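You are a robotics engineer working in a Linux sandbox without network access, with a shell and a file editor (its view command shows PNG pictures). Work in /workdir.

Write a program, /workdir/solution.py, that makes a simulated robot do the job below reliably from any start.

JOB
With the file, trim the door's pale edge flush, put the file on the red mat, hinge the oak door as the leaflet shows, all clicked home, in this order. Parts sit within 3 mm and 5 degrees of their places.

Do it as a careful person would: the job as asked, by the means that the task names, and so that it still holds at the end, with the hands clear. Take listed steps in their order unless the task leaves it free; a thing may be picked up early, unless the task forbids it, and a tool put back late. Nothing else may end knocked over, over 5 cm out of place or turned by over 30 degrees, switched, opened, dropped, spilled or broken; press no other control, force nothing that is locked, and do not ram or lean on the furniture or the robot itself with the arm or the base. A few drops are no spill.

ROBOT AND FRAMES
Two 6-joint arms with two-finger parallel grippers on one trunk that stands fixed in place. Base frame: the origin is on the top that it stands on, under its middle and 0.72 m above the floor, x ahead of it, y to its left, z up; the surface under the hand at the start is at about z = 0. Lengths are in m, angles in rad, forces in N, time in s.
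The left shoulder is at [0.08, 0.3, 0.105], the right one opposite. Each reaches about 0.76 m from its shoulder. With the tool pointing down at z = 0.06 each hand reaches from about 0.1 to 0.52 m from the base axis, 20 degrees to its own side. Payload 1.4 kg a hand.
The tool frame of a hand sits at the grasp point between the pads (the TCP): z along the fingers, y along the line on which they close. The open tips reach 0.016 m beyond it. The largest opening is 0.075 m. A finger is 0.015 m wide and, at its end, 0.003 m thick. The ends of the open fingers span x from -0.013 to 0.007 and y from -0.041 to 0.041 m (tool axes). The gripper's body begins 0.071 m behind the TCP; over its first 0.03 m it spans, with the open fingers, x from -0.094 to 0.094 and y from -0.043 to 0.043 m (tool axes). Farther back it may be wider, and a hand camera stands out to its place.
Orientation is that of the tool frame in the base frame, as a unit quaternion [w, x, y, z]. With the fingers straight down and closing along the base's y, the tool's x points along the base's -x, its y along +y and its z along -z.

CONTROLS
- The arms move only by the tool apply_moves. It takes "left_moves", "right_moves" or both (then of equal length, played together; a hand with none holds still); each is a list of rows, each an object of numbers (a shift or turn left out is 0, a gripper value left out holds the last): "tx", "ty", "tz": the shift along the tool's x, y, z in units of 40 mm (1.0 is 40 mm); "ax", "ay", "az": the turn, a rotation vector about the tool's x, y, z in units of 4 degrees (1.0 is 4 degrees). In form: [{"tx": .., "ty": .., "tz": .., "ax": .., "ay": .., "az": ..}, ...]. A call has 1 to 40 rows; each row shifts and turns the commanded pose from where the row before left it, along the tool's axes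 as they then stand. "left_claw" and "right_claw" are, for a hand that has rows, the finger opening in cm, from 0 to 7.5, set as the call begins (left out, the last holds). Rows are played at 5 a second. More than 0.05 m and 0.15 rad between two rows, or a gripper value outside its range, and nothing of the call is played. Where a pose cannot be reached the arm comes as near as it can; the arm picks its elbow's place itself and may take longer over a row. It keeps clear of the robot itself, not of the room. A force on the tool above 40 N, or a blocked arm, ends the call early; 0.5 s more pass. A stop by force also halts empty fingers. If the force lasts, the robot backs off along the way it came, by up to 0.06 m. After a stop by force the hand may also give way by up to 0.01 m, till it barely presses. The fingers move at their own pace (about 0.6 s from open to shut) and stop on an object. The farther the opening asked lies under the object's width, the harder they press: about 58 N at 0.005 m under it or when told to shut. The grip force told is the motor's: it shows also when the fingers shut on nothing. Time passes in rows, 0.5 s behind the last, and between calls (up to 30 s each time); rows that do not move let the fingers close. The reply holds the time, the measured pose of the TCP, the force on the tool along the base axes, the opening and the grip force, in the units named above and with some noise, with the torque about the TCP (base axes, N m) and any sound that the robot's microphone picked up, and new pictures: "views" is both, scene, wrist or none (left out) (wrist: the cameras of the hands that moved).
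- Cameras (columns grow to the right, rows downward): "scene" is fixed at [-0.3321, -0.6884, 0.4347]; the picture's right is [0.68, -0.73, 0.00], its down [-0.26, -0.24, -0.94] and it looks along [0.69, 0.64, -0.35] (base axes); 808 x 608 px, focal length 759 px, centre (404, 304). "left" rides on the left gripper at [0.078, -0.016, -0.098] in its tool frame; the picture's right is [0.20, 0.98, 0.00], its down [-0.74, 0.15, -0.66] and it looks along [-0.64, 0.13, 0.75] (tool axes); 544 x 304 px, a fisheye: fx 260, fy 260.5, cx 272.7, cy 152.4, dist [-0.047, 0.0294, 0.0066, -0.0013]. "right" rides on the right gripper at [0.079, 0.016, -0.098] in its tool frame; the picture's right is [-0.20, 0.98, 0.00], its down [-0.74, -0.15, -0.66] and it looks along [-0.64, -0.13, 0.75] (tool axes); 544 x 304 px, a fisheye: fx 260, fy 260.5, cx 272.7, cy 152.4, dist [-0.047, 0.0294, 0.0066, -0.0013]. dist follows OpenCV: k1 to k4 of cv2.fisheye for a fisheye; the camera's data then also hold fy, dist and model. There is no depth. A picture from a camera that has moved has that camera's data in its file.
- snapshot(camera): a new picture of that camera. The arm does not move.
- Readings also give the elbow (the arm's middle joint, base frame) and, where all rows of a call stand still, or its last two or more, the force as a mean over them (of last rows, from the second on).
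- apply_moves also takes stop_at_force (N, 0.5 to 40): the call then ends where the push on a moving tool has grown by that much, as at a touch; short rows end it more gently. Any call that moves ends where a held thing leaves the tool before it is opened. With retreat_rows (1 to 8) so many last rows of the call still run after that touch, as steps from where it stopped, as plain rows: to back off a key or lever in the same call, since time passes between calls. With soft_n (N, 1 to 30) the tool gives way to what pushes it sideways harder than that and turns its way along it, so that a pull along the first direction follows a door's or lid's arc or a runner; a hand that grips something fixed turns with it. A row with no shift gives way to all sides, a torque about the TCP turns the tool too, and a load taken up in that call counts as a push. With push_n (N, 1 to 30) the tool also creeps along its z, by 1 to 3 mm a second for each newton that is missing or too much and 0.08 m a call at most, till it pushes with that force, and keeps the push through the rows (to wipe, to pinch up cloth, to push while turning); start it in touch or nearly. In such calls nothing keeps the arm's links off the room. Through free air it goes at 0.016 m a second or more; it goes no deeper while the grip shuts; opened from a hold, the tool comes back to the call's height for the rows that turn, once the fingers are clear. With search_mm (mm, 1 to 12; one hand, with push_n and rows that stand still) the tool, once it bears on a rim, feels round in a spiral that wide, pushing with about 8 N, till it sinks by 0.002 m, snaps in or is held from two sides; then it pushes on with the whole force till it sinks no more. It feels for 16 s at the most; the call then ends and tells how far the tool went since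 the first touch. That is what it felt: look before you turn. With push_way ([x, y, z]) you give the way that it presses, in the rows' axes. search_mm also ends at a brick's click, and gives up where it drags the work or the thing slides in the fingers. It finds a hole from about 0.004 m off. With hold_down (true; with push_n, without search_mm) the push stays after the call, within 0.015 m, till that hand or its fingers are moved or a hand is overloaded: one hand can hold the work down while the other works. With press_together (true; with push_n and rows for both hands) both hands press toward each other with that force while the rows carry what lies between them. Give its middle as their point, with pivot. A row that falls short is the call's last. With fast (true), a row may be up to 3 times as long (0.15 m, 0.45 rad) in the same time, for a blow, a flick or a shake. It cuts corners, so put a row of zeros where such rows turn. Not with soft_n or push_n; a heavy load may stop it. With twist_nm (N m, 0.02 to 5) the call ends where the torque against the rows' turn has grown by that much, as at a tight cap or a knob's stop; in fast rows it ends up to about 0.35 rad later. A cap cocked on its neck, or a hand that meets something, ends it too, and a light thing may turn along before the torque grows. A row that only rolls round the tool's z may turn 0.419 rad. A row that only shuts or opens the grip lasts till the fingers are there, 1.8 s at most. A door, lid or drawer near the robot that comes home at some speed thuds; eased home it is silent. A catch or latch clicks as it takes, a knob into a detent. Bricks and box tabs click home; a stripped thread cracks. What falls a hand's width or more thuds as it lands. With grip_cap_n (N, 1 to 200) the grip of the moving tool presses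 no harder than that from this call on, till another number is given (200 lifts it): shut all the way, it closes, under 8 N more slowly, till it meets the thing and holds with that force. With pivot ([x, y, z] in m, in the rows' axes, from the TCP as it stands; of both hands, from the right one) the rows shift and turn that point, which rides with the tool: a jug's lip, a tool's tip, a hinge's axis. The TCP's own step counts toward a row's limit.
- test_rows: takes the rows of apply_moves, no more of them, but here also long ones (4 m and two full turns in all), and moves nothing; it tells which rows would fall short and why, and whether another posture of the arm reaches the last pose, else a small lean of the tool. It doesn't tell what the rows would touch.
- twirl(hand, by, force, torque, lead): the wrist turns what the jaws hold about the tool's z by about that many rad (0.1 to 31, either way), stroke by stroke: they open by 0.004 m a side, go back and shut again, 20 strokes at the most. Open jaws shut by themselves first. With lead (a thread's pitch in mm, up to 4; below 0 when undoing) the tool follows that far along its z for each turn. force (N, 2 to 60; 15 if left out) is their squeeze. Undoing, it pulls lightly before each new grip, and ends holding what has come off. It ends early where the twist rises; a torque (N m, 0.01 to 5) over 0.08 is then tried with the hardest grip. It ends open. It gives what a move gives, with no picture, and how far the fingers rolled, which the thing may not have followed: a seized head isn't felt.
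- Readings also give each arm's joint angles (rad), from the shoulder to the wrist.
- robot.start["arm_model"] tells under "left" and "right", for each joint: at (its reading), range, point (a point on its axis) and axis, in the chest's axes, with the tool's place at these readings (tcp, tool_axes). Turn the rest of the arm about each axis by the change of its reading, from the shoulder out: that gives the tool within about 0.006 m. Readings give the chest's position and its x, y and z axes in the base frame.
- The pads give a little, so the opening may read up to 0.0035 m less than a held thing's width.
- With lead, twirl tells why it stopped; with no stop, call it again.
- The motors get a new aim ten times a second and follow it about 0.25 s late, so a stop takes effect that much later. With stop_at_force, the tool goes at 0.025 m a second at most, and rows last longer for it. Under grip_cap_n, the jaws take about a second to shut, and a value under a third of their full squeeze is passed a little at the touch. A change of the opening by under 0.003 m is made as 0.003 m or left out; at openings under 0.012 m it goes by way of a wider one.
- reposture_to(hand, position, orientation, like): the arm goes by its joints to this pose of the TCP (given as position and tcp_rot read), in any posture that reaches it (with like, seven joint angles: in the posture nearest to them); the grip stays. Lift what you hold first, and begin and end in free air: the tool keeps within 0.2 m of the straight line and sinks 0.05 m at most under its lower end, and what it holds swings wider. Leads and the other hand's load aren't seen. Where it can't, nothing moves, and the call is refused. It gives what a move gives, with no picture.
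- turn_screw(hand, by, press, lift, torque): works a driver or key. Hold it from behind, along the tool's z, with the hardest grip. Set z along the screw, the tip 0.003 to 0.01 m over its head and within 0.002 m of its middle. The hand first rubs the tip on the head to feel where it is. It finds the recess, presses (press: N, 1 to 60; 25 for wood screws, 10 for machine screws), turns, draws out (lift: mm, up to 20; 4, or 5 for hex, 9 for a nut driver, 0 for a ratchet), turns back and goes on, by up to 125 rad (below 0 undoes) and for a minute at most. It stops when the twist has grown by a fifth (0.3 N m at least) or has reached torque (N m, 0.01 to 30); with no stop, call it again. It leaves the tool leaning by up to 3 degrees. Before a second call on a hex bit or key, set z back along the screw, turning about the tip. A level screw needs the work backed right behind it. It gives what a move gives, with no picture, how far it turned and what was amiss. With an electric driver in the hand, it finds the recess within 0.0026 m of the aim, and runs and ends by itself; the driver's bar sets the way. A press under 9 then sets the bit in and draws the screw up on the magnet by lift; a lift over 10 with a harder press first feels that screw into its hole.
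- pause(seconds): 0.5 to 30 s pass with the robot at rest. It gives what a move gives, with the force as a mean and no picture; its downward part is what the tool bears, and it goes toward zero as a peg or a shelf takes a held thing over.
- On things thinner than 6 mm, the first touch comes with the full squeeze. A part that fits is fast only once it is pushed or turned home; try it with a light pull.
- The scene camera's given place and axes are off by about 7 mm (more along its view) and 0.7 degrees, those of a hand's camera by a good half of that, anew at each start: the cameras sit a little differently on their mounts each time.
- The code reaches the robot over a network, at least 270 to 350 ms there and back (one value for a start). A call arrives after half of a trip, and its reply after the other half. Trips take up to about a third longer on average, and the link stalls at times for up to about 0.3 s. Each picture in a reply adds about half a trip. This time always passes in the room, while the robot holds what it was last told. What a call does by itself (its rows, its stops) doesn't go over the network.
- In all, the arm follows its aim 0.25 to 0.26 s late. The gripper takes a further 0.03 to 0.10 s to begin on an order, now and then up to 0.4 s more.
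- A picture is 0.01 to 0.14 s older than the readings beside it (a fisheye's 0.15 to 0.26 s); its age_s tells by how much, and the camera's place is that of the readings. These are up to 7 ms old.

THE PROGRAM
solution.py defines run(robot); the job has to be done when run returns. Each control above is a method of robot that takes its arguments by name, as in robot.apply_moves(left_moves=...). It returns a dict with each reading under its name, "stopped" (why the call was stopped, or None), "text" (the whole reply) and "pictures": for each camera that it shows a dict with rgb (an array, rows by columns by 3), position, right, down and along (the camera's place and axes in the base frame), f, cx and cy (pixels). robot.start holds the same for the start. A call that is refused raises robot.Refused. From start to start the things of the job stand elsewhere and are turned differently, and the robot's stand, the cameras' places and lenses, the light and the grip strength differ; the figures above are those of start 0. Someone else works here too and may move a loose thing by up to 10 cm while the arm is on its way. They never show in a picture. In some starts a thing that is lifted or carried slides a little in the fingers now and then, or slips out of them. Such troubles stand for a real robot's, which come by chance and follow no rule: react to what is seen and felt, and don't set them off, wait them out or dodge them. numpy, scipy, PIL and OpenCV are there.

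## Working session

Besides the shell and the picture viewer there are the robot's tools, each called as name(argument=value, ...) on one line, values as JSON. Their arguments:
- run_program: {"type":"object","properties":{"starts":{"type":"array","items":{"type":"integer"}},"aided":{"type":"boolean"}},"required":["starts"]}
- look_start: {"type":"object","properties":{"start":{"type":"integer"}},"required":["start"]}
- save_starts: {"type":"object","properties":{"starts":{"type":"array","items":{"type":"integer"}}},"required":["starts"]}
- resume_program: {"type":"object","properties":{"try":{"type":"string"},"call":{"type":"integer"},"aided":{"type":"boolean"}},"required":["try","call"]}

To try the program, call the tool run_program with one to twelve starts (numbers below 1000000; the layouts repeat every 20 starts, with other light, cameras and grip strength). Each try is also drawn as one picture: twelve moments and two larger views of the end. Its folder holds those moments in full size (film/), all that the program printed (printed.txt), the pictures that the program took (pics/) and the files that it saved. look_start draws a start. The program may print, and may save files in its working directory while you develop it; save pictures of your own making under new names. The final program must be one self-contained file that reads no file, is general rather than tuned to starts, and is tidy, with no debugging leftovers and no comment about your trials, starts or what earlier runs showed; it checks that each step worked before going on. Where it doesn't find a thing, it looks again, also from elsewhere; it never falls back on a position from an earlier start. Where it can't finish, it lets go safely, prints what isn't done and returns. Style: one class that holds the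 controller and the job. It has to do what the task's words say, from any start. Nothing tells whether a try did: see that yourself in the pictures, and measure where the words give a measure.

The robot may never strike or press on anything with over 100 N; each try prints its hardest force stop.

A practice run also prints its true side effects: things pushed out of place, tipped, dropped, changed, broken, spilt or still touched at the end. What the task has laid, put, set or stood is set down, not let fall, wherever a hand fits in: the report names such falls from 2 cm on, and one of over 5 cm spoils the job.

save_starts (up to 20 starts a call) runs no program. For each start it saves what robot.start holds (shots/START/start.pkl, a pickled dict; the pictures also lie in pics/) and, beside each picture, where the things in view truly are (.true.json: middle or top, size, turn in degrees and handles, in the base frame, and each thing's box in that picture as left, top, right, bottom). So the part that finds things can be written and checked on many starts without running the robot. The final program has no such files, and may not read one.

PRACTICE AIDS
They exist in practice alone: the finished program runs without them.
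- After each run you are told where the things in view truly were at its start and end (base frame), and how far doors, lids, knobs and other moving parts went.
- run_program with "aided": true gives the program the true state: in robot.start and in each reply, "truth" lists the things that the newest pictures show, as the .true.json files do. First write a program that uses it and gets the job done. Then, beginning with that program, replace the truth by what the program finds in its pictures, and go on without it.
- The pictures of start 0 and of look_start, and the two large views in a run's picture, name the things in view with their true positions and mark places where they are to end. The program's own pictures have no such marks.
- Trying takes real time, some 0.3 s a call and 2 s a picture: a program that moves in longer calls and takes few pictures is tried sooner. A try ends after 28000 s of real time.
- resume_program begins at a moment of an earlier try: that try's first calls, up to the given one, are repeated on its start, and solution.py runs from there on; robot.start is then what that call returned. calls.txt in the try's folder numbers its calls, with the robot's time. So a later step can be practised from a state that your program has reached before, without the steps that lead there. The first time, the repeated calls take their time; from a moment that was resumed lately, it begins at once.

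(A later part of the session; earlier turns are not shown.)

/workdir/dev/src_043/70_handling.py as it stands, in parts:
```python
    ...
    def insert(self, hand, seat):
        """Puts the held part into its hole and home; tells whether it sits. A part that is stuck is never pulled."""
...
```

```bash
cd /workdir; cat dev/src/70_handling.py
```

```text
    # ------------------------------------------------------------------ choosing grips

    def grip_costs(self, hand, shape, frames, room, most=3):
        """The cost of each grip (up to a cost of its own of most) on each pose of a part, and the twin which gives it."""
        frames, grips = frames[:, None] @ shape.twins, shape.grips
        closing, along = (frames[..., 2, :3] @ grips.frames[:, :3, axis].T for axis in (1, 2))
        level = np.abs(closing) < np.where((np.arange(len(frames)) == 0)[:, None, None] | (grips.costs > 3), 0.55, 0.1)
        state, twin, grip = np.nonzero((along < -0.62) & level & (grips.costs <= most))
        costs = np.full(along.shape, np.inf)
        costs[state, twin, grip] = self.pose_costs(hand, frames[state, twin] @ grips.frames[grip],
                                                   grips.widths[grip] + FINGER_ROOM[shape.name], room)
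        costs += 3 * np.abs(closing)
        return costs.min(1), costs.argmin(1)

    def resting_poses(self, part):
        """Poses in which a part can be left for a new grip, and what each one costs."""
        shape, frames, costs = part.shape, [], []
        if shape.name == "file":
            x, y, yaws = combinations((-0.03, 0), (0, MAT_Y), np.arange(0.0, 360, 15))
            frames = laid_file(np.c_[x, y, 0 * x], yaws, self.floor)
            free = (gap_under(self.room(part)[0], apply(frames, shape.outline)) > -0.003) & (frames[:, 2, 2] > 0.995)
            return list(frames[free]), [2] * free.sum()
        for x, y in [(CUP_X, CUP_Y), (CUP_X, -CUP_Y)] if shape.name == "hinge" else RESTING_SPOTS:
            if self.is_free(np.array([x, y, height_under(self.floor, np.array([x, y])) + 0.01]), 0.025, part):
                for rest, cost in zip(shape.rests, shape.rest_costs):
                    yaws = np.arange(0.0, 360 / (len(shape.twins) if abs(rest[2, 2]) > 0.99 else 1), 15)
                    frames += list(dropped(shape, pose((x, y, 0), turn_about(EZ, yaws) @ rest), self.floor))
                    costs += [cost] * len(yaws)
        return frames, costs

    def plan(self, part, seat, resting, most=3, margin=1):
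        """The next stage of a part's cheapest way to seat: by which hand and grip, from which twin, to where."""
        shape, room = part.shape, self.room(part, margin)
        frames, extra = self.resting_poses(part) if resting else ([], [])
        frames, extra = np.array([part.pose, seat] + frames), np.array([np.inf, 0] + extra)
        costs, twins = map(np.array, zip(*(self.grip_costs(hand, shape, frames, room, most) for hand in HANDS)))
        costs[:, 1, shape.grips.costs >= ROUGH] = np.inf
        left = np.where(extra == 0, 0, np.inf)
        for _ in range(4):
            onward = costs + (left + extra)[:, None]
            whole = costs + onward.min(1, keepdims=True) + shape.grips.costs
            left = np.where(extra == 0, 0, whole.min((0, 2)))
        side, grip = np.unravel_index(whole[:, 0].argmin(), whole[:, 0].shape)
        state = onward[side, :, grip].argmin()
        return Record(cost=left[0], hand=HANDS[side], grip=grip, twin=shape.twins[twins[side, 0, grip]],
                      target=frames[state] @ shape.twins[twins[side, state, grip]], final=state == 1)

    def best_plan(self, part, seat):
        """A plan without a new grip on the way if that is easy, and with awkward grips only if nothing else does."""
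        for resting, most, margin, easy in ((False, 3, 1, 4), (True, 3, 1, 10), (True, 9, 1, np.inf), (True, 9, -1, np.inf)):
            plan = self.plan(part, seat, resting, most, margin)
            if plan.cost < easy:
                break
        return plan

    # ------------------------------------------------------------------ taking and leaving things

    def reach(self, hand, part, grip):
        """Brings the open hand over a thing, ready for that grip; a pose to which no way leads is shunned."""
        tool = part.pose @ part.shape.grips.frames[grip]
        done = self.travel(hand, self.backed_off(tool, 0.03), part.shape.grips.widths[grip] + FINGER_ROOM[part.shape.name])
        self.shunned += [(hand, tool)] * (not done)
        return done

    def pick(self, hand, part, grip):
        """Takes the thing that the hand has reached and, unless it stands in its hole, lifts it; tells whether it is held."""
        shape, arm = part.shape, self.arms[hand]
        frame, width = shape.grips.frames[grip], shape.grips.widths[grip]
        freedom = np.array([1, 1, 0, 0, 0, len(shape.twins) < 3])
        found, share = self.fit_again(shape, self.look(hand), part.pose, freedom, 0.006 if shape.name == "file" else 0.0025)
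        self.note("hover", part, found, share)
        part.sharp = False
        if share > 0.08:
            part.pose = found if len(shape.twins) < 3 else pose(found[:3, 3], part.pose[:3, :3])
        elif not part.trusted:
            part.trusted = True
            return False
        part.trusted = False
        tool = part.pose @ frame
        went = self.move(hand, self.backed_off(tool, 0.012), self.backed_off(tool, 0.001), step=0.012, rest=1)
        if went and self.settle(hand, tool, 0.0007, 3) < 0.007:
            self.send(hand, [], 1, rest=5, claw=0)
            part.width, part.grip = width, inverse(frame)
            slip = twist_between(part.grip, inverse(self.tool(hand)) @ part.pose)
            arm.held, part.in_hand = part, nudged(part.grip, slip * IN_FINGERS)
            part.taken, arm.side = part.in_hand, None
            self.note("shut", part, hand, tool)
            part.in_hole &= self.holds(hand) and self.opening(hand) < width + 0.002
            if part.in_hole:
                return True
            if self.holds(hand) and self.opening(hand) < width + 0.002:
                self.move(hand, shifted(self.tool(hand), 0.022 * self.way_up(tool)), step=0.01, rest=2)
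                if self.tool(hand)[2, 3] > tool[2, 3] + 0.01:
                    return self.holds(hand)
        self.shunned.append((hand, tool))
        self.let_go(hand)
        return False

    def holds(self, hand):
        part = self.arms[hand].held
        return part is not None and bool(self.opening(hand) > part.width - 0.0055)

    def held_pose(self, hand):
        return self.tool(hand) @ self.arms[hand].held.in_hand

    def let_go(self, hand, wider=0.0):
        """Eases the hand, opens it and takes it up and away."""
        arm, opening = self.arms[hand], self.opening(hand)
        if self.holds(hand):
            arm.held.pose = self.held_pose(hand)
        if arm.held is not None:
            opening = arm.held.width + FINGER_ROOM[arm.held.shape.name] + wider
            arm.held.in_hand, arm.held = None, None
        self.press(hand, TIP, self.tool(hand), np.zeros(3), rest=2)
        self.send(hand, [], 1, rest=5, claw=opening)
        tool = self.tool(hand)
        self.move(hand, self.backed_off(tool, 0.012), self.backed_off(tool, 0.03), step=0.008)

    def check_grip(self, hand):
        """Looks where the hand is, and how a hinge or the file sits in it; the fingers hide smaller parts."""
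        part, view = self.arms[hand].held, self.look(hand)
        if part.shape.name == "file":
            close = Record(**dict(vars(view), frame=self.mount(hand)))
            part.creep, part.in_hand, _ = best_turn(part.shape, close, PINCH, EY, part.taken, np.arange(-30, 30.1, 1))
            self.note("creep", part.creep)
        elif part.shape.name == "hinge":
            found, share = self.fit_held(part, view)
            self.note("in hand", part, found, share)
            part.in_hand = found if share > 0.1 else part.in_hand
        return view

    def hover(self, hand, frame):
        """Brings the held thing to frame, checked by a look; returns the last view, or None if it cannot."""
        part, view = self.arms[hand].held, None
        for go, options in [(self.travel, {})] + 2 * [(self.move, dict(picture=True, rest=2))]:
            if not go(hand, frame @ inverse(part.in_hand), **options) or not self.holds(hand):
                self.shunned += [(hand, frame @ inverse(part.in_hand))] * self.holds(hand)
                return None
            view = self.check_grip(hand)
            miss = twist_between(frame, self.held_pose(hand))
            if length(miss[:3]) < 0.006 and length(miss[3:]) < 0.07:
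                break
        return view

    def bear(self, hand, frame, forces, **options):
        """Presses with the held thing's lowest point, which is meant to be as in frame."""
        part = self.arms[hand].held
        lowest = part.in_hand[:3, 3] + part.in_hand[:3, 2] * part.shape.corners[:, 2].min() * (frame[..., 2, 2].min() > 0.9)
        return self.press(hand, lowest, frame @ inverse(part.in_hand), forces, **options) and self.holds(hand)

    def put_down(self, hand, frame):
        """Sets the held thing down on level ground; tells whether it got there."""
        part = self.arms[hand].held
        if not self.holds(hand) or self.hover(hand, shifted(frame, 0.012 * EZ)) is None:
            return False
        if not self.move(hand, shifted(frame, 0.001 * EZ) @ inverse(part.in_hand), step=0.005):
            return False
        self.bear(hand, frame, np.outer((2.5, 4), -EZ), rest=2)
        self.let_go(hand, 0.004)
        return True

    def sweeps(self, part):
        """Ways to push a thing along the ground: the shifts, and how awkward the thing would be to take after each."""
        shape, room, middle = part.shape, self.room(part), apply(part.pose, part.shape.middle)
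        angles, distances = combinations(np.arange(0.0, 360, 15), (0.025, 0.05))
        shifts = turn_about(EZ, angles)[..., 0] * distances[:, None]
        core = middle + (apply(part.pose, shape.corners) - middle) * (0.7, 0.7, 1)
        gaps = gap_under(room[0], core + np.linspace(0.3 * shifts, shifts, 6)[:, :, None])
        shifts = shifts[(gaps.min(0) > -0.002) & (gaps.max(0) < 0.006)]
        spun = pose(middle, turn_about(EZ, np.array([-30.0, 0, 30]))) @ shifted(part.pose, -middle)
        frames = np.vstack([part.pose[None], shifted(spun, shifts[:, None]).reshape(-1, 4, 4)])
        costs = np.min([(self.grip_costs(hand, shape, frames, room)[0] + shape.grips.costs).min(1) for hand in HANDS], 0)
        reach = length(middle + shifts - self.foot(self.nearest_hands(middle)[0]))
        return shifts, np.minimum(costs[1:], 12).reshape(-1, 3) @ (0.2, 0.6, 0.2) + 30 * np.abs(reach - 0.28)

    def sweep_starts(self, part, shifts, costs):
        """Poses of the fingertips behind a thing, their strokes for these shifts, and what they cost with each hand."""
        corners, middle = apply(part.pose, part.shape.corners), apply(part.pose, part.shape.middle)
        which, gaps, yaws, pitches, rolls = combinations(np.arange(len(shifts)), (0.008, 0.016), np.arange(0.0, 360, 20),
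                                                         (-35.0, -20, 0, 20, 40, 55), (-25.0, 0, 25))
        ways, tools = unit(shifts[which]), tool_pose((0, 0, 0), yaws, pitches) @ pose(rotation=turn_about(EX, rolls))
        tips = self.gripper_points(tools, FORK)[:, self.gripper.points[:, 2] == TIP[2]]
        spots = middle - ways * (gaps + ((middle - corners) @ ways.T).max(0))[:, None] - tips.mean(1)
        spots[:, 2] = corners[:, 2].min() + 0.002 - tips[..., 2].min(1)
        starts, strokes = shifted(tools, spots), shifts[which] + ways * (gaps[:, None] - 0.005)
        totals = np.array([sum(self.pose_costs(hand, shifted(starts, share * strokes), FORK, room)
                               for share, room in ((0, self.room()), (0.5, self.room(part)), (1, self.room(part))))
                           for hand in HANDS])
        return starts, strokes, totals / 4 + costs[which] + 50 * gaps + np.abs(rolls) / 40

    def sweep(self, part):
        """Pushes a thing that no grip suits with the fingertips, towards a place where it is easier to take."""
        shifts, costs = self.sweeps(part)
        order = np.argsort(costs)
        for some in (order[first:first + 16] for first in range(0, len(order), 16)):
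            starts, strokes, totals = self.sweep_starts(part, shifts[some], costs[some])
            for side, best in zip(*np.unravel_index(np.argsort(totals, None)[:100:20], totals.shape)):
                hand, start = HANDS[side], starts[best]
                if np.isfinite(totals[side, best]) and self.travel(hand, self.backed_off(start, 0.03), FORK):
                    self.note("sweep", hand, start, strokes[best], totals[side, best])
                    self.shunned.append((hand, start))
                    self.look(hand)
                    if self.move(hand, self.backed_off(start, 0.01), start, step=0.008) and self.settle(hand, start, 0.001, 2) < 0.004:
                        self.move(hand, *shifted(start, np.linspace(0, strokes[best], 8)), step=0.004)
                    self.move(hand, self.backed_off(self.tool(hand), 0.03), step=0.008)
                    return

    # ------------------------------------------------------------------ putting parts into their holes

    def rub(self, hand, frame, way, reach, lines=(0, 0), slack=0.0):
        """Three strokes of the held part, to reach along way from frame and back, which go across from line to line.

        Slack is how much farther the arm has to aim than the part is to go. Returns the part's offset from frame.
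        """
        axes, sides = np.array([way, np.cross(EZ, way), EZ]), np.repeat((1, -1, 1), 4)
        path = np.c_[sides * (reach * np.tile((-0.3, 0.4, 1, 1), 3) + slack), np.linspace(*lines, 12), 0 * sides]
        self.bear(hand, shifted(frame, path @ axes), np.outer(1.5 * sides, way) - 4.5 * EZ)
        return self.held_pose(hand)[:3, 3] - frame[:3, 3]

    def correct_grip(self, hand, error):
        """Takes it that the held part is not where it seems to be, but error short of that."""
        self.arms[hand].held.in_hand = inverse(self.tool(hand)) @ shifted(self.held_pose(hand), -error)

    def seek_hole(self, hand, mouth, way):
        """Feels for the hole with the held part, whose pose at the hole's mouth is given; tells whether it sank in.

        A pin is first set down beside its hole, which shows how far it stands out of the fingers. If it
        then hardly moves, it has met the hole at once, and the next try starts from what that tells.
        """
        part, across = self.arms[hand].held, np.cross(EZ, way)
        start = shifted(mouth, -0.004 * way * (part.shape.name == "pin"))
        if not self.move(hand, shifted(start, -0.001 * EZ) @ inverse(part.in_hand), step=0.006):
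            return False
        if part.shape.name == "pin":
            self.bear(hand, start, np.outer((3, 5.5), -EZ), rest=1, picture=True)
            self.look(hand)
            self.note("touch", hand, start)
            self.correct_grip(hand, (self.held_pose(hand)[:3, 3] - start[:3, 3]) * EZ)
        lines = np.array([-0.6, 0.6, 1.8, -0.6, -1.8, -3, 0, 2, 3.2, 4.4, 0, -3, -4.4]) / 1000
        lead, slack, misses = np.zeros(3), 0.0, []
        for count, (line, next_line) in enumerate(zip(lines, lines[1:])):
            side, reach = (-1) ** count, min(0.002 + 0.001 * count, 0.004)
            miss = self.rub(hand, shifted(mouth, lead), side * way, reach, (side * line, side * next_line), slack) + lead
            self.note("rub", hand, mouth, way, (side * reach, next_line), slack, lead)
            if self.clicked or not self.holds(hand) or length(miss[:2]) > 0.011:
                return self.clicked
            if miss[2] < -SUNK[part.shape.name]:
                back = self.rub(hand, shifted(mouth, miss), -side * way, 0.002)
                self.note("back", back * 1000)
                self.correct_grip(hand, (miss + back / 2) * (1, 1, 0))
                return self.clicked or length(back[:2]) < 0.0045 and length((miss + back / 2)[:2]) < 0.0065
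            misses.append(miss * (1, 1, 0))
            if part.shape.name == "pin" and count == 4 and np.ptp(np.array(misses) @ np.c_[way, across], axis=0).max() < 0.0043:
                self.correct_grip(hand, np.mean(misses, 0))
                return False
            error = (miss - side * reach * way - next_line * across) * (1, 1, 0)
            slack = np.clip(slack - 0.4 * side * error @ way, -0.002, 0.005)
            lead = np.clip(lead - 0.6 * error + 0.25 * (error @ way) * way, -0.006, 0.006)
        return False

    def shake(self, hand, frame, way, force):
        """Shakes the held part about frame, quickly along way and slowly across it, and looks where it then is."""
        k = np.arange(21)
        quick = force * (-1) ** (k // 2) * np.clip(np.minimum((k - 1) / 4, (20 - k) / 5), 0, 1)
        slow, down = force * np.sin(np.pi * k / 10), np.interp(k, (14, 20), (4.5, 7))
        self.bear(hand, frame, np.c_[quick, slow, down] @ np.array([way, np.cross(EZ, way), -EZ]), rest=1, picture=True)
        self.note("drift", hand, frame)
        self.check_grip(hand)
        self.note("shake", hand, frame)

    def push_home(self, hand, name, spot, tool):
        """Pushes down ever harder with that spot of the tool until the part clicks, and eases off again."""
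        for force in PUSHES[name]:
            if self.clicked or not self.press(hand, spot, tool, np.outer(force - np.array([6, 3, 0]), -EZ), rest=3):
                break
            self.note("push", hand, tool, force)
        self.press(hand, spot, tool, np.outer((12, 7, 3), -EZ), rest=1)

    def work_home(self, hand, seat, way):
        """Shakes the held part down its hole and pushes it, unless the tool leans too far; tells whether it sits."""
        part = self.arms[hand].held
        for swing in (1.2, 1.7):
            if self.clicked or not self.holds(hand):
                break
            level = 0 if part.shape.name == "hinge" else max(self.held_pose(hand)[2, 3] - seat[2, 3], 0)
            self.shake(hand, shifted(seat, level * EZ), way, swing)
            frame = self.held_pose(hand)
            if part.shape.name == "hinge":
                if length(frame[:3, 3] - seat[:3, 3]) < 0.004 and frame[2, 2] > np.cos(np.radians(5)):
                    return self.holds(hand)
            elif self.clicked or self.tool(hand)[2, 2] > UPRIGHT:
                break
            else:
                tool = pose(frame[:3, 3], seat[:3, :3]) @ inverse(part.in_hand)
                self.push_home(hand, part.shape.name, part.in_hand[:3, 3], tool)
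        return self.clicked

    def tap_home(self, part, seat):
        """Pushes with shut fingertips on a part that stands in its hole; tells whether it clicked."""
        top = seat[:3, 3] + part.shape.corners[:, 2].max() * EZ - 0.005 * EX * (part.shape.name == "cover")
        plan = self.plan(part, seat, False)
        hand, rotation = plan.hand, (plan.target @ part.shape.grips.frames[plan.grip])[:3, :3]
        tip = TIP - 0.0045 * (1 + np.clip(10 * rotation[2, 0], -1, 1)) * EX
        tool = pose(top + 0.004 * EZ, rotation) @ pose(-tip)
        for swing in (0.8, 1.6):
            if self.clicked or not np.isfinite(plan.cost) or not self.travel(hand, shifted(tool, 0.018 * EZ), 0):
                break
            self.look(hand)
            self.settle(hand, shifted(tool, 0.008 * EZ), 0.001, 2)
            k = np.arange(14)
            rub = swing * np.c_[(-1) ** (k // 2), (-1) ** (k // 3), 0 * k] * (k < 12)[:, None]
            touched = self.move(hand, tool, step=0.004) and self.press(hand, tip, tool, rub - 7 * EZ, rest=1)
            miss = apply(self.tool(hand), tip) - top
            self.note("tap", miss * 1000)
            if touched and length(miss[:2]) < 0.005 and miss[2] > -0.003:
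                self.push_home(hand, part.shape.name, tip, tool)
            self.move(hand, shifted(tool, 0.025 * EZ), step=0.01)
        return self.clicked

    def withdraw(self, hand):
        k = np.arange(11)
        frames = shifted(self.held_pose(hand), np.outer(k, 0.0015 * EZ))
        part, forces = self.arms[hand].held, np.c_[0.7 * (-1) ** k, 0.7 * (-1) ** (k // 2), 2 + 0 * k] * (k < 8)[:, None]
        self.press(hand, part.in_hand[:3, 3], frames @ inverse(part.in_hand), forces)

    def insert(self, hand, seat):
        """Puts the held part into its hole and home; tells whether it sits. A part that is stuck is never pulled."""
        part = self.arms[hand].held
        name, again = part.shape.name, part.in_hole
        self.clicked, part.pushes = self.clicked and again, again * (part.pushes + 1)
        cup = np.array([CUP_X, np.sign(seat[1, 3]) * CUP_Y, seat[2, 3]])
        way = EX if name == "hinge" else unit(seat[:3, 3] - cup)
        for _ in range(3):
            if not again:
                mouth = shifted(seat, -part.shape.corners[:, 2].min() * EZ)
                view = self.hover(hand, shifted(mouth, 0.009 * EZ))
                yaw = self.hinge_yaw(view, cup[1]) if view and name == "pin" else 0.0
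                if view is None or yaw is None:
                    return False
                mouth = shifted(mouth, (turn_about(EZ, yaw) - np.eye(3)) @ (seat[:3, 3] - cup))
            if again or self.seek_hole(hand, mouth, way):
                home, upright = self.work_home(hand, seat, way), self.tool(hand)[2, 2] < UPRIGHT
                if home or name != "hinge":
                    self.let_go(hand)
                    part.pose, part.in_hole = seat, name != "hinge"
                    return home or self.clicked or (upright or again) and self.tap_home(part, seat)
            if not self.holds(hand):
                return False
            self.withdraw(hand)
        return False

    def hinge_yaw(self, view, y):
        """How far the hinge in the cup at y is turned (degrees); None if it has to be seated anew."""
        cup = np.array([CUP_X, y, DOOR_TOP])
        hinge = min(self.known("hinge"), key=lambda hinge: length(hinge.pose[:3, 3] - cup))
        if any(pin.seated and length(pin.pose[:3, 3] - cup) < 0.04 for pin in self.known("pin")):
            return 0.0
        yaw, hinge.pose, share = best_turn(hinge.shape, view, cup, EZ, pose(cup), np.arange(-70, 70.1, 0.5))
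        self.note("yaw", y, yaw, share)
        hinge.seated = abs(yaw) < 12 and share > 0.05
        return yaw if hinge.seated else None
```

```bash
cd /workdir; cat dev/src/50_sight.py; cat dev/sv.py; ls runs/043_start310 | head -30; grep -h "creep" runs/043_*/trace.txt | awk '{print $3}' | sort -n | uniq -c
```

```text
    # ------------------------------------------------------------------ seeing where the hands are

    def find_board(self, views, weights):
        """Lays the mat's outline over the red that the views show, in doubt square to the robot; tells whether it fits."""
        step, best = 0.004, (0, None)
        xs, ys = np.arange(0.0, 0.64, step), np.arange(-0.7, 0.25, step)
        size = np.round(np.array(MAT_HALF) * 2 / step).astype(int)
        outline = np.pad(np.ones(size, np.float32), 8, constant_values=-3)
        for yaw in np.radians(np.arange(-20, 21, 2)):
            grid = plane_grid(xs, ys, MAT_TOP) @ turn(EZ * yaw).T
            red = sum(weight * sample(redness(view.rgb), project(view, grid)) for view, weight in zip(views, weights))
            scores = cv2.GaussianBlur(cv2.matchTemplate(red, outline, cv2.TM_CCORR), (0, 0), 2) * (1 - 2 * yaw ** 2)
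            if scores.max() > best[0]:
                row, column = np.unravel_index(scores.argmax(), scores.shape) + (np.array(outline.shape) - 1) / 2
                middle = np.array([xs[0] + row * step, ys[0] + column * step - MAT_Y, 0])
                best = (scores.max(), pose(turn(EZ * yaw) @ middle, turn(EZ * yaw)))
        if best[0] < 0.15 * size.prod():
            return False
        self.board = best[1]
        return True

    def gripper_mask(self, view, tool, opening):
        """Where the picture shows the gripper itself or lies outside the lens."""
        rows, columns = np.indices(view.rgb.shape[:2])
        mask = (np.hypot(columns - view.centre[0], rows - view.centre[1]) > 268).astype(np.uint8)
        mask[:2] = mask[-2:] = 1
        hulls = [[(x, y, -0.072) for x in (-0.09, 0.008) for y in np.linspace(-0.05, 0.05, 7)]]
        for sign in (1, -1):
            sections = [[(x, sign * (opening / 2 + y), z) for x in (back, front) for y in (0, thick)]
                        for z, back, front, thick in FINGER]
            hulls += [first + second for first, second in zip(sections, sections[1:])]
        for hull in hulls:
            fill_hull(mask, view, apply(tool, hull))
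        return mask

    def calibrate_mount(self, hand, picture):
        """Places the camera on the hand by where it sees the open fingertips."""
        arm = self.arms[hand]
        view = make_view(picture, arm.mount)
        tips = TIP + np.outer((1, -1), EY) * (self.opening(hand) / 2 + 0.0015)
        found = [find_tip(view, pixel) for pixel in project(view, tips)]
        if any(pixel is None for pixel in found):
            return
        frame = arm.mount
        for _ in range(4):
            miss = (project(view, tips, frame) - found).ravel()
            slopes = np.stack([(project(view, tips, shifted(frame, 1e-6 * axis)) - found).ravel() - miss
                               for axis in np.eye(3)], 1) / 1e-6
            frame = shifted(frame, -np.linalg.lstsq(slopes, miss, rcond=None)[0])
        if np.abs(miss).max() < 1.5 and length(frame[:3, 3] - arm.mount[:3, 3]) < 0.02:
            arm.tips.append(frame[:3, 3])
            arm.mount = pose(np.median(arm.tips, 0), frame[:3, :3])

    def picture(self, hand):
        """The picture that came with the last move, or else a new one."""
        pictures, self.reading = self.reading.get("pictures") or {}, dict(self.reading, pictures=None)
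        if hand not in pictures:
            reply = self.robot.snapshot(camera=hand)
            self.listen(reply)
            pictures = reply["pictures"]
        return pictures[hand]

    def look(self, hand):
        """A picture from the hand, with the camera placed by the board's edges; an unstrained arm learns from it."""
        arm, picture = self.arms[hand], self.picture(hand)
        joints = self.read_joints(hand) - arm.strain
        if len(arm.tips) < 5 and self.opening(hand) > 0.07:
            self.calibrate_mount(hand, picture)
        tool, points, axes = self.true_chain(hand, joints)
        view = make_view(picture, tool @ self.mount(hand))
        view.hand, view.smooth = hand, cv2.GaussianBlur(view.rgb.astype(np.float32), (0, 0), 0.7)
        view.gripper = self.gripper_mask(view, tool, self.opening(hand))
        view.blocked = cv2.dilate(self.hidden(view, tool), np.ones((9, 9), np.uint8))

        eye = view.frame[:3, 3]
        by_joint = np.vstack([np.cross(axes, eye - points).T, axes.T])
        by_mount = np.vstack([np.cross(tool[:3, :3].T, eye - apply(tool, TIP)).T, tool[:3, :3]])
        by_lean = np.vstack([np.cross((EX, EY), eye - points[0]).T, np.eye(3, 2)])
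        slopes = np.hstack([np.eye(6, 3), by_joint, (by_joint * self.loads(arm, joints))[:, 1:5], by_mount, by_lean])
        doubt = slopes @ arm.doubt @ slopes.T + by_joint @ by_joint.T * 0.002 ** 2 + np.diag([4e-4] * 3 + [1e-3] * 3) ** 2
        doubt += (by_joint * arm.strain) @ (by_joint * arm.strain).T / 2
        fits = [fit_board(view, doubt, np.zeros(6), (7, 4, 3, 2.5))]
        if fits[0][2] < 0.9:
            twists = self.random.normal(size=(7, 6)) @ np.linalg.cholesky(doubt).T * np.linspace(0, 1.5, 7)[:, None]
            fits += [fit_board(view, doubt, twist, (3, 2.5, 2.5)) for twist in twists]
        if max(fit[2] for fit in fits) < 0.7 or not arm.sighted:
            fits += [fit_board(view, doubt, twist, (7, 4, 3, 2.5)) for twist in rough_twists(view, 3 * doubt, self.random)]
        twist, left, agree = max(fits, key=lambda fit: fit[2])
        self.note("look", view, twist, agree)
        if agree > (0.35 if arm.sighted else 0.6):
            gain = arm.doubt @ slopes.T @ np.linalg.inv(doubt) * (not np.any(arm.strain))
            arm.errors = arm.errors + gain @ twist
            arm.doubt = arm.doubt - gain @ (doubt - left) @ gain.T + np.diag(0.05 * gain @ twist) ** 2
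            arm.sighted, view.frame = True, nudged(view.frame, twist)
        view.tool = view.frame @ inverse(self.mount(hand))
        arm.local = inverse(self.true_chain(hand, joints)[0]) @ view.tool
        return view

    def hidden(self, view, tool):
        """Where the gripper or a known part may hide the board's edges."""
        mask, held = view.gripper.copy(), self.arms[view.hand].held
        for part in self.parts:
            frame = tool @ part.in_hand if part is held else part.pose
            if (frame[:3, 3] - view.frame[:3, 3]) @ view.frame[:3, 2] > 0.03:
                for solid in part.shape.solids:
                    fill_hull(mask, view, apply(frame, solid.corners))
        return mask

    def calibrate(self, hand):
        """Lets an arm learn its errors from a few looks at the board; tells whether it saw the board."""
        arm, side = self.arms[hand], 1 if hand == "left" else -1
        for count, (x, y, z, yaw, pitch) in enumerate(FIRST_LOOKS):
            joints = self.solve(hand, tool_pose((x, side * y, z), side * yaw, pitch))
            if self.slack(hand, joints) > 0 and (count < 4 or not arm.sighted):
                self.swing(hand, joints, rest=2, picture=True)
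                self.look(hand)
        return arm.sighted

    def get_bearings(self):
        """Finds the board and calibrates the arms on it; what seems to shift or turn the right arm's base is the board's."""
        views, weights = [make_view(self.robot.start["pictures"][camera]) for camera in ("scene", "right")], [1, 0.2]
        for x, y in ((0.3, -0.3), (0.3, -0.18), (0.29, -0.4)):
            self.move("right", inverse(self.board) @ tool_pose((x, y, 0.22), 0, 15), rest=2, picture=True)
            views, weights = views + [make_view(self.picture("right"))], weights + [0.3]
            if self.find_board(views, weights) and self.calibrate("right"):
                break
        else:
            return False
        arm = self.arms["right"]
        shift, angle = arm.errors[:3] * (1, 1, 0), arm.errors[3] - np.clip(arm.errors[3], -0.03, 0.03)
        self.board = pose(arm.points[0], turn(-angle * arm.axes[0])) @ pose(-arm.points[0]) @ self.board @ pose(-shift)
        arm.errors[:4] -= np.r_[shift, angle]
        self.park("right")
        return self.calibrate("left") or self.calibrate("left")

"""sv.py out cols scale run:n,n,n ..."""
import sys,glob; from util import *
out,cols,scale=sys.argv[1],int(sys.argv[2]),float(sys.argv[3]); ims=[]
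for a in sys.argv[4:]:
    r,ns=a.split(':'); d=glob.glob(f'/workdir/runs/{r}*')[0]
    for n in ns.split(','):
        im=big(load(f'{d}/v{int(n):03d}.pkl'),scale,.8)[::-1,::-1].copy(); cv2.putText(im,f'{r}:{n}',(4,14),0,.45,(0,255,0)); ims.append(im)
save(out,grid(ims,cols))
calls.txt
ck_trim.pkl
film
film.png
log.pkl
pics
printed.txt
prof
solution.py
trace.txt
v001.pkl
v002.pkl
v003.pkl
v004.pkl
v005.pkl
v006.pkl
v007.pkl
v008.pkl
v009.pkl
v010.pkl
v011.pkl
v012.pkl
v013.pkl
v014.pkl
v015.pkl
v016.pkl
v017.pkl
v018.pkl
v019.pkl
v020.pkl
      1 -30.0
      1 -27.0
      1 -23.0
      2 -20.0
      2 -19.0
      2 -14.0
      4 -8.0
      1 -7.0
      1 -6.0
      1 -5.0
      2 -4.0
      7 -3.0
     20 -2.0
     23 -1.0
     12 0.0
      7 1.0
      1 2.0
      2 8.0
      7 11.0
      2 12.0
      5 13.0
      5 15.0
      7 16.0
      3 17.0
      1 19.0
      1 21.0
      3 24.0
      3 25.0
      1 28.0
      1 30.0
```

```bash
cd /workdir; python dev/sv.py a.png 3 1.0 043_start310:36,37,38,39,40,41,57,58,59; for d in runs/043_*; do echo $d $(grep -h "creep" $d/trace.txt | awk '{print $3}' | tr '\n' ' '); done; python - <<'E'
import sys; sys.path.insert(0,'dev')
E
sed -n 44,60p runs/043_start310/calls.txt | cut -c1-200
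```

```text
runs/043_start300 1.0 -1.0 -1.0 -1.0 -2.0 -2.0 -3.0
runs/043_start301 -1.0 -1.0 -1.0 -1.0 -2.0 -2.0 -3.0
runs/043_start302 -8.0 -8.0 -20.0 -20.0 -23.0 -27.0 -30.0 -1.0 -1.0 -1.0 0.0 -2.0 -2.0
runs/043_start304 1.0 1.0 2.0 1.0 1.0 -2.0 0.0
runs/043_start305 -1.0 -1.0 -1.0 -2.0 -2.0 -2.0 -2.0
runs/043_start306 0.0 0.0 0.0 0.0 0.0 -1.0 -2.0
runs/043_start310 13.0 13.0 11.0 11.0 13.0 13.0 11.0 11.0 25.0 16.0 12.0 11.0 13.0 11.0 11.0 12.0 25.0 16.0 16.0 16.0 15.0 28.0 15.0 15.0 15.0 24.0 17.0 17.0 16.0 16.0 8.0 8.0 17.0 19.0 16.0 21.0 15.0
runs/043_start311 30.0 24.0 24.0 25.0 0.0 -1.0 -1.0 -1.0 -1.0 -1.0 -1.0
runs/043_start312 -1.0 -2.0 -2.0 -2.0 -2.0 -2.0 -2.0
runs/043_start313 1.0 1.0 0.0 0.0 0.0 -4.0 -7.0 -8.0
runs/043_start315 0.0 -1.0 -5.0 -6.0 -8.0 -14.0 -14.0 -19.0 -19.0 -2.0 -3.0
runs/043_start318 -1.0 -2.0 -3.0 -3.0 -3.0 -3.0 -4.0
44 290.8 s apply_moves
45 291.9 s apply_moves
46 294.0 s apply_moves
47 296.4 s apply_moves
48 300.7 s apply_moves
49 302.8 s apply_moves
50 307.6 s apply_moves
51 309.5 s apply_moves
52 311.3 s apply_moves
53 313.1 s apply_moves
54 314.6 s apply_moves
55 316.7 s apply_moves
56 318.8 s apply_moves
57 323.3 s apply_moves
58 328.3 s apply_moves
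59 334.1 s apply_moves
60 338.6 s apply_moves
```

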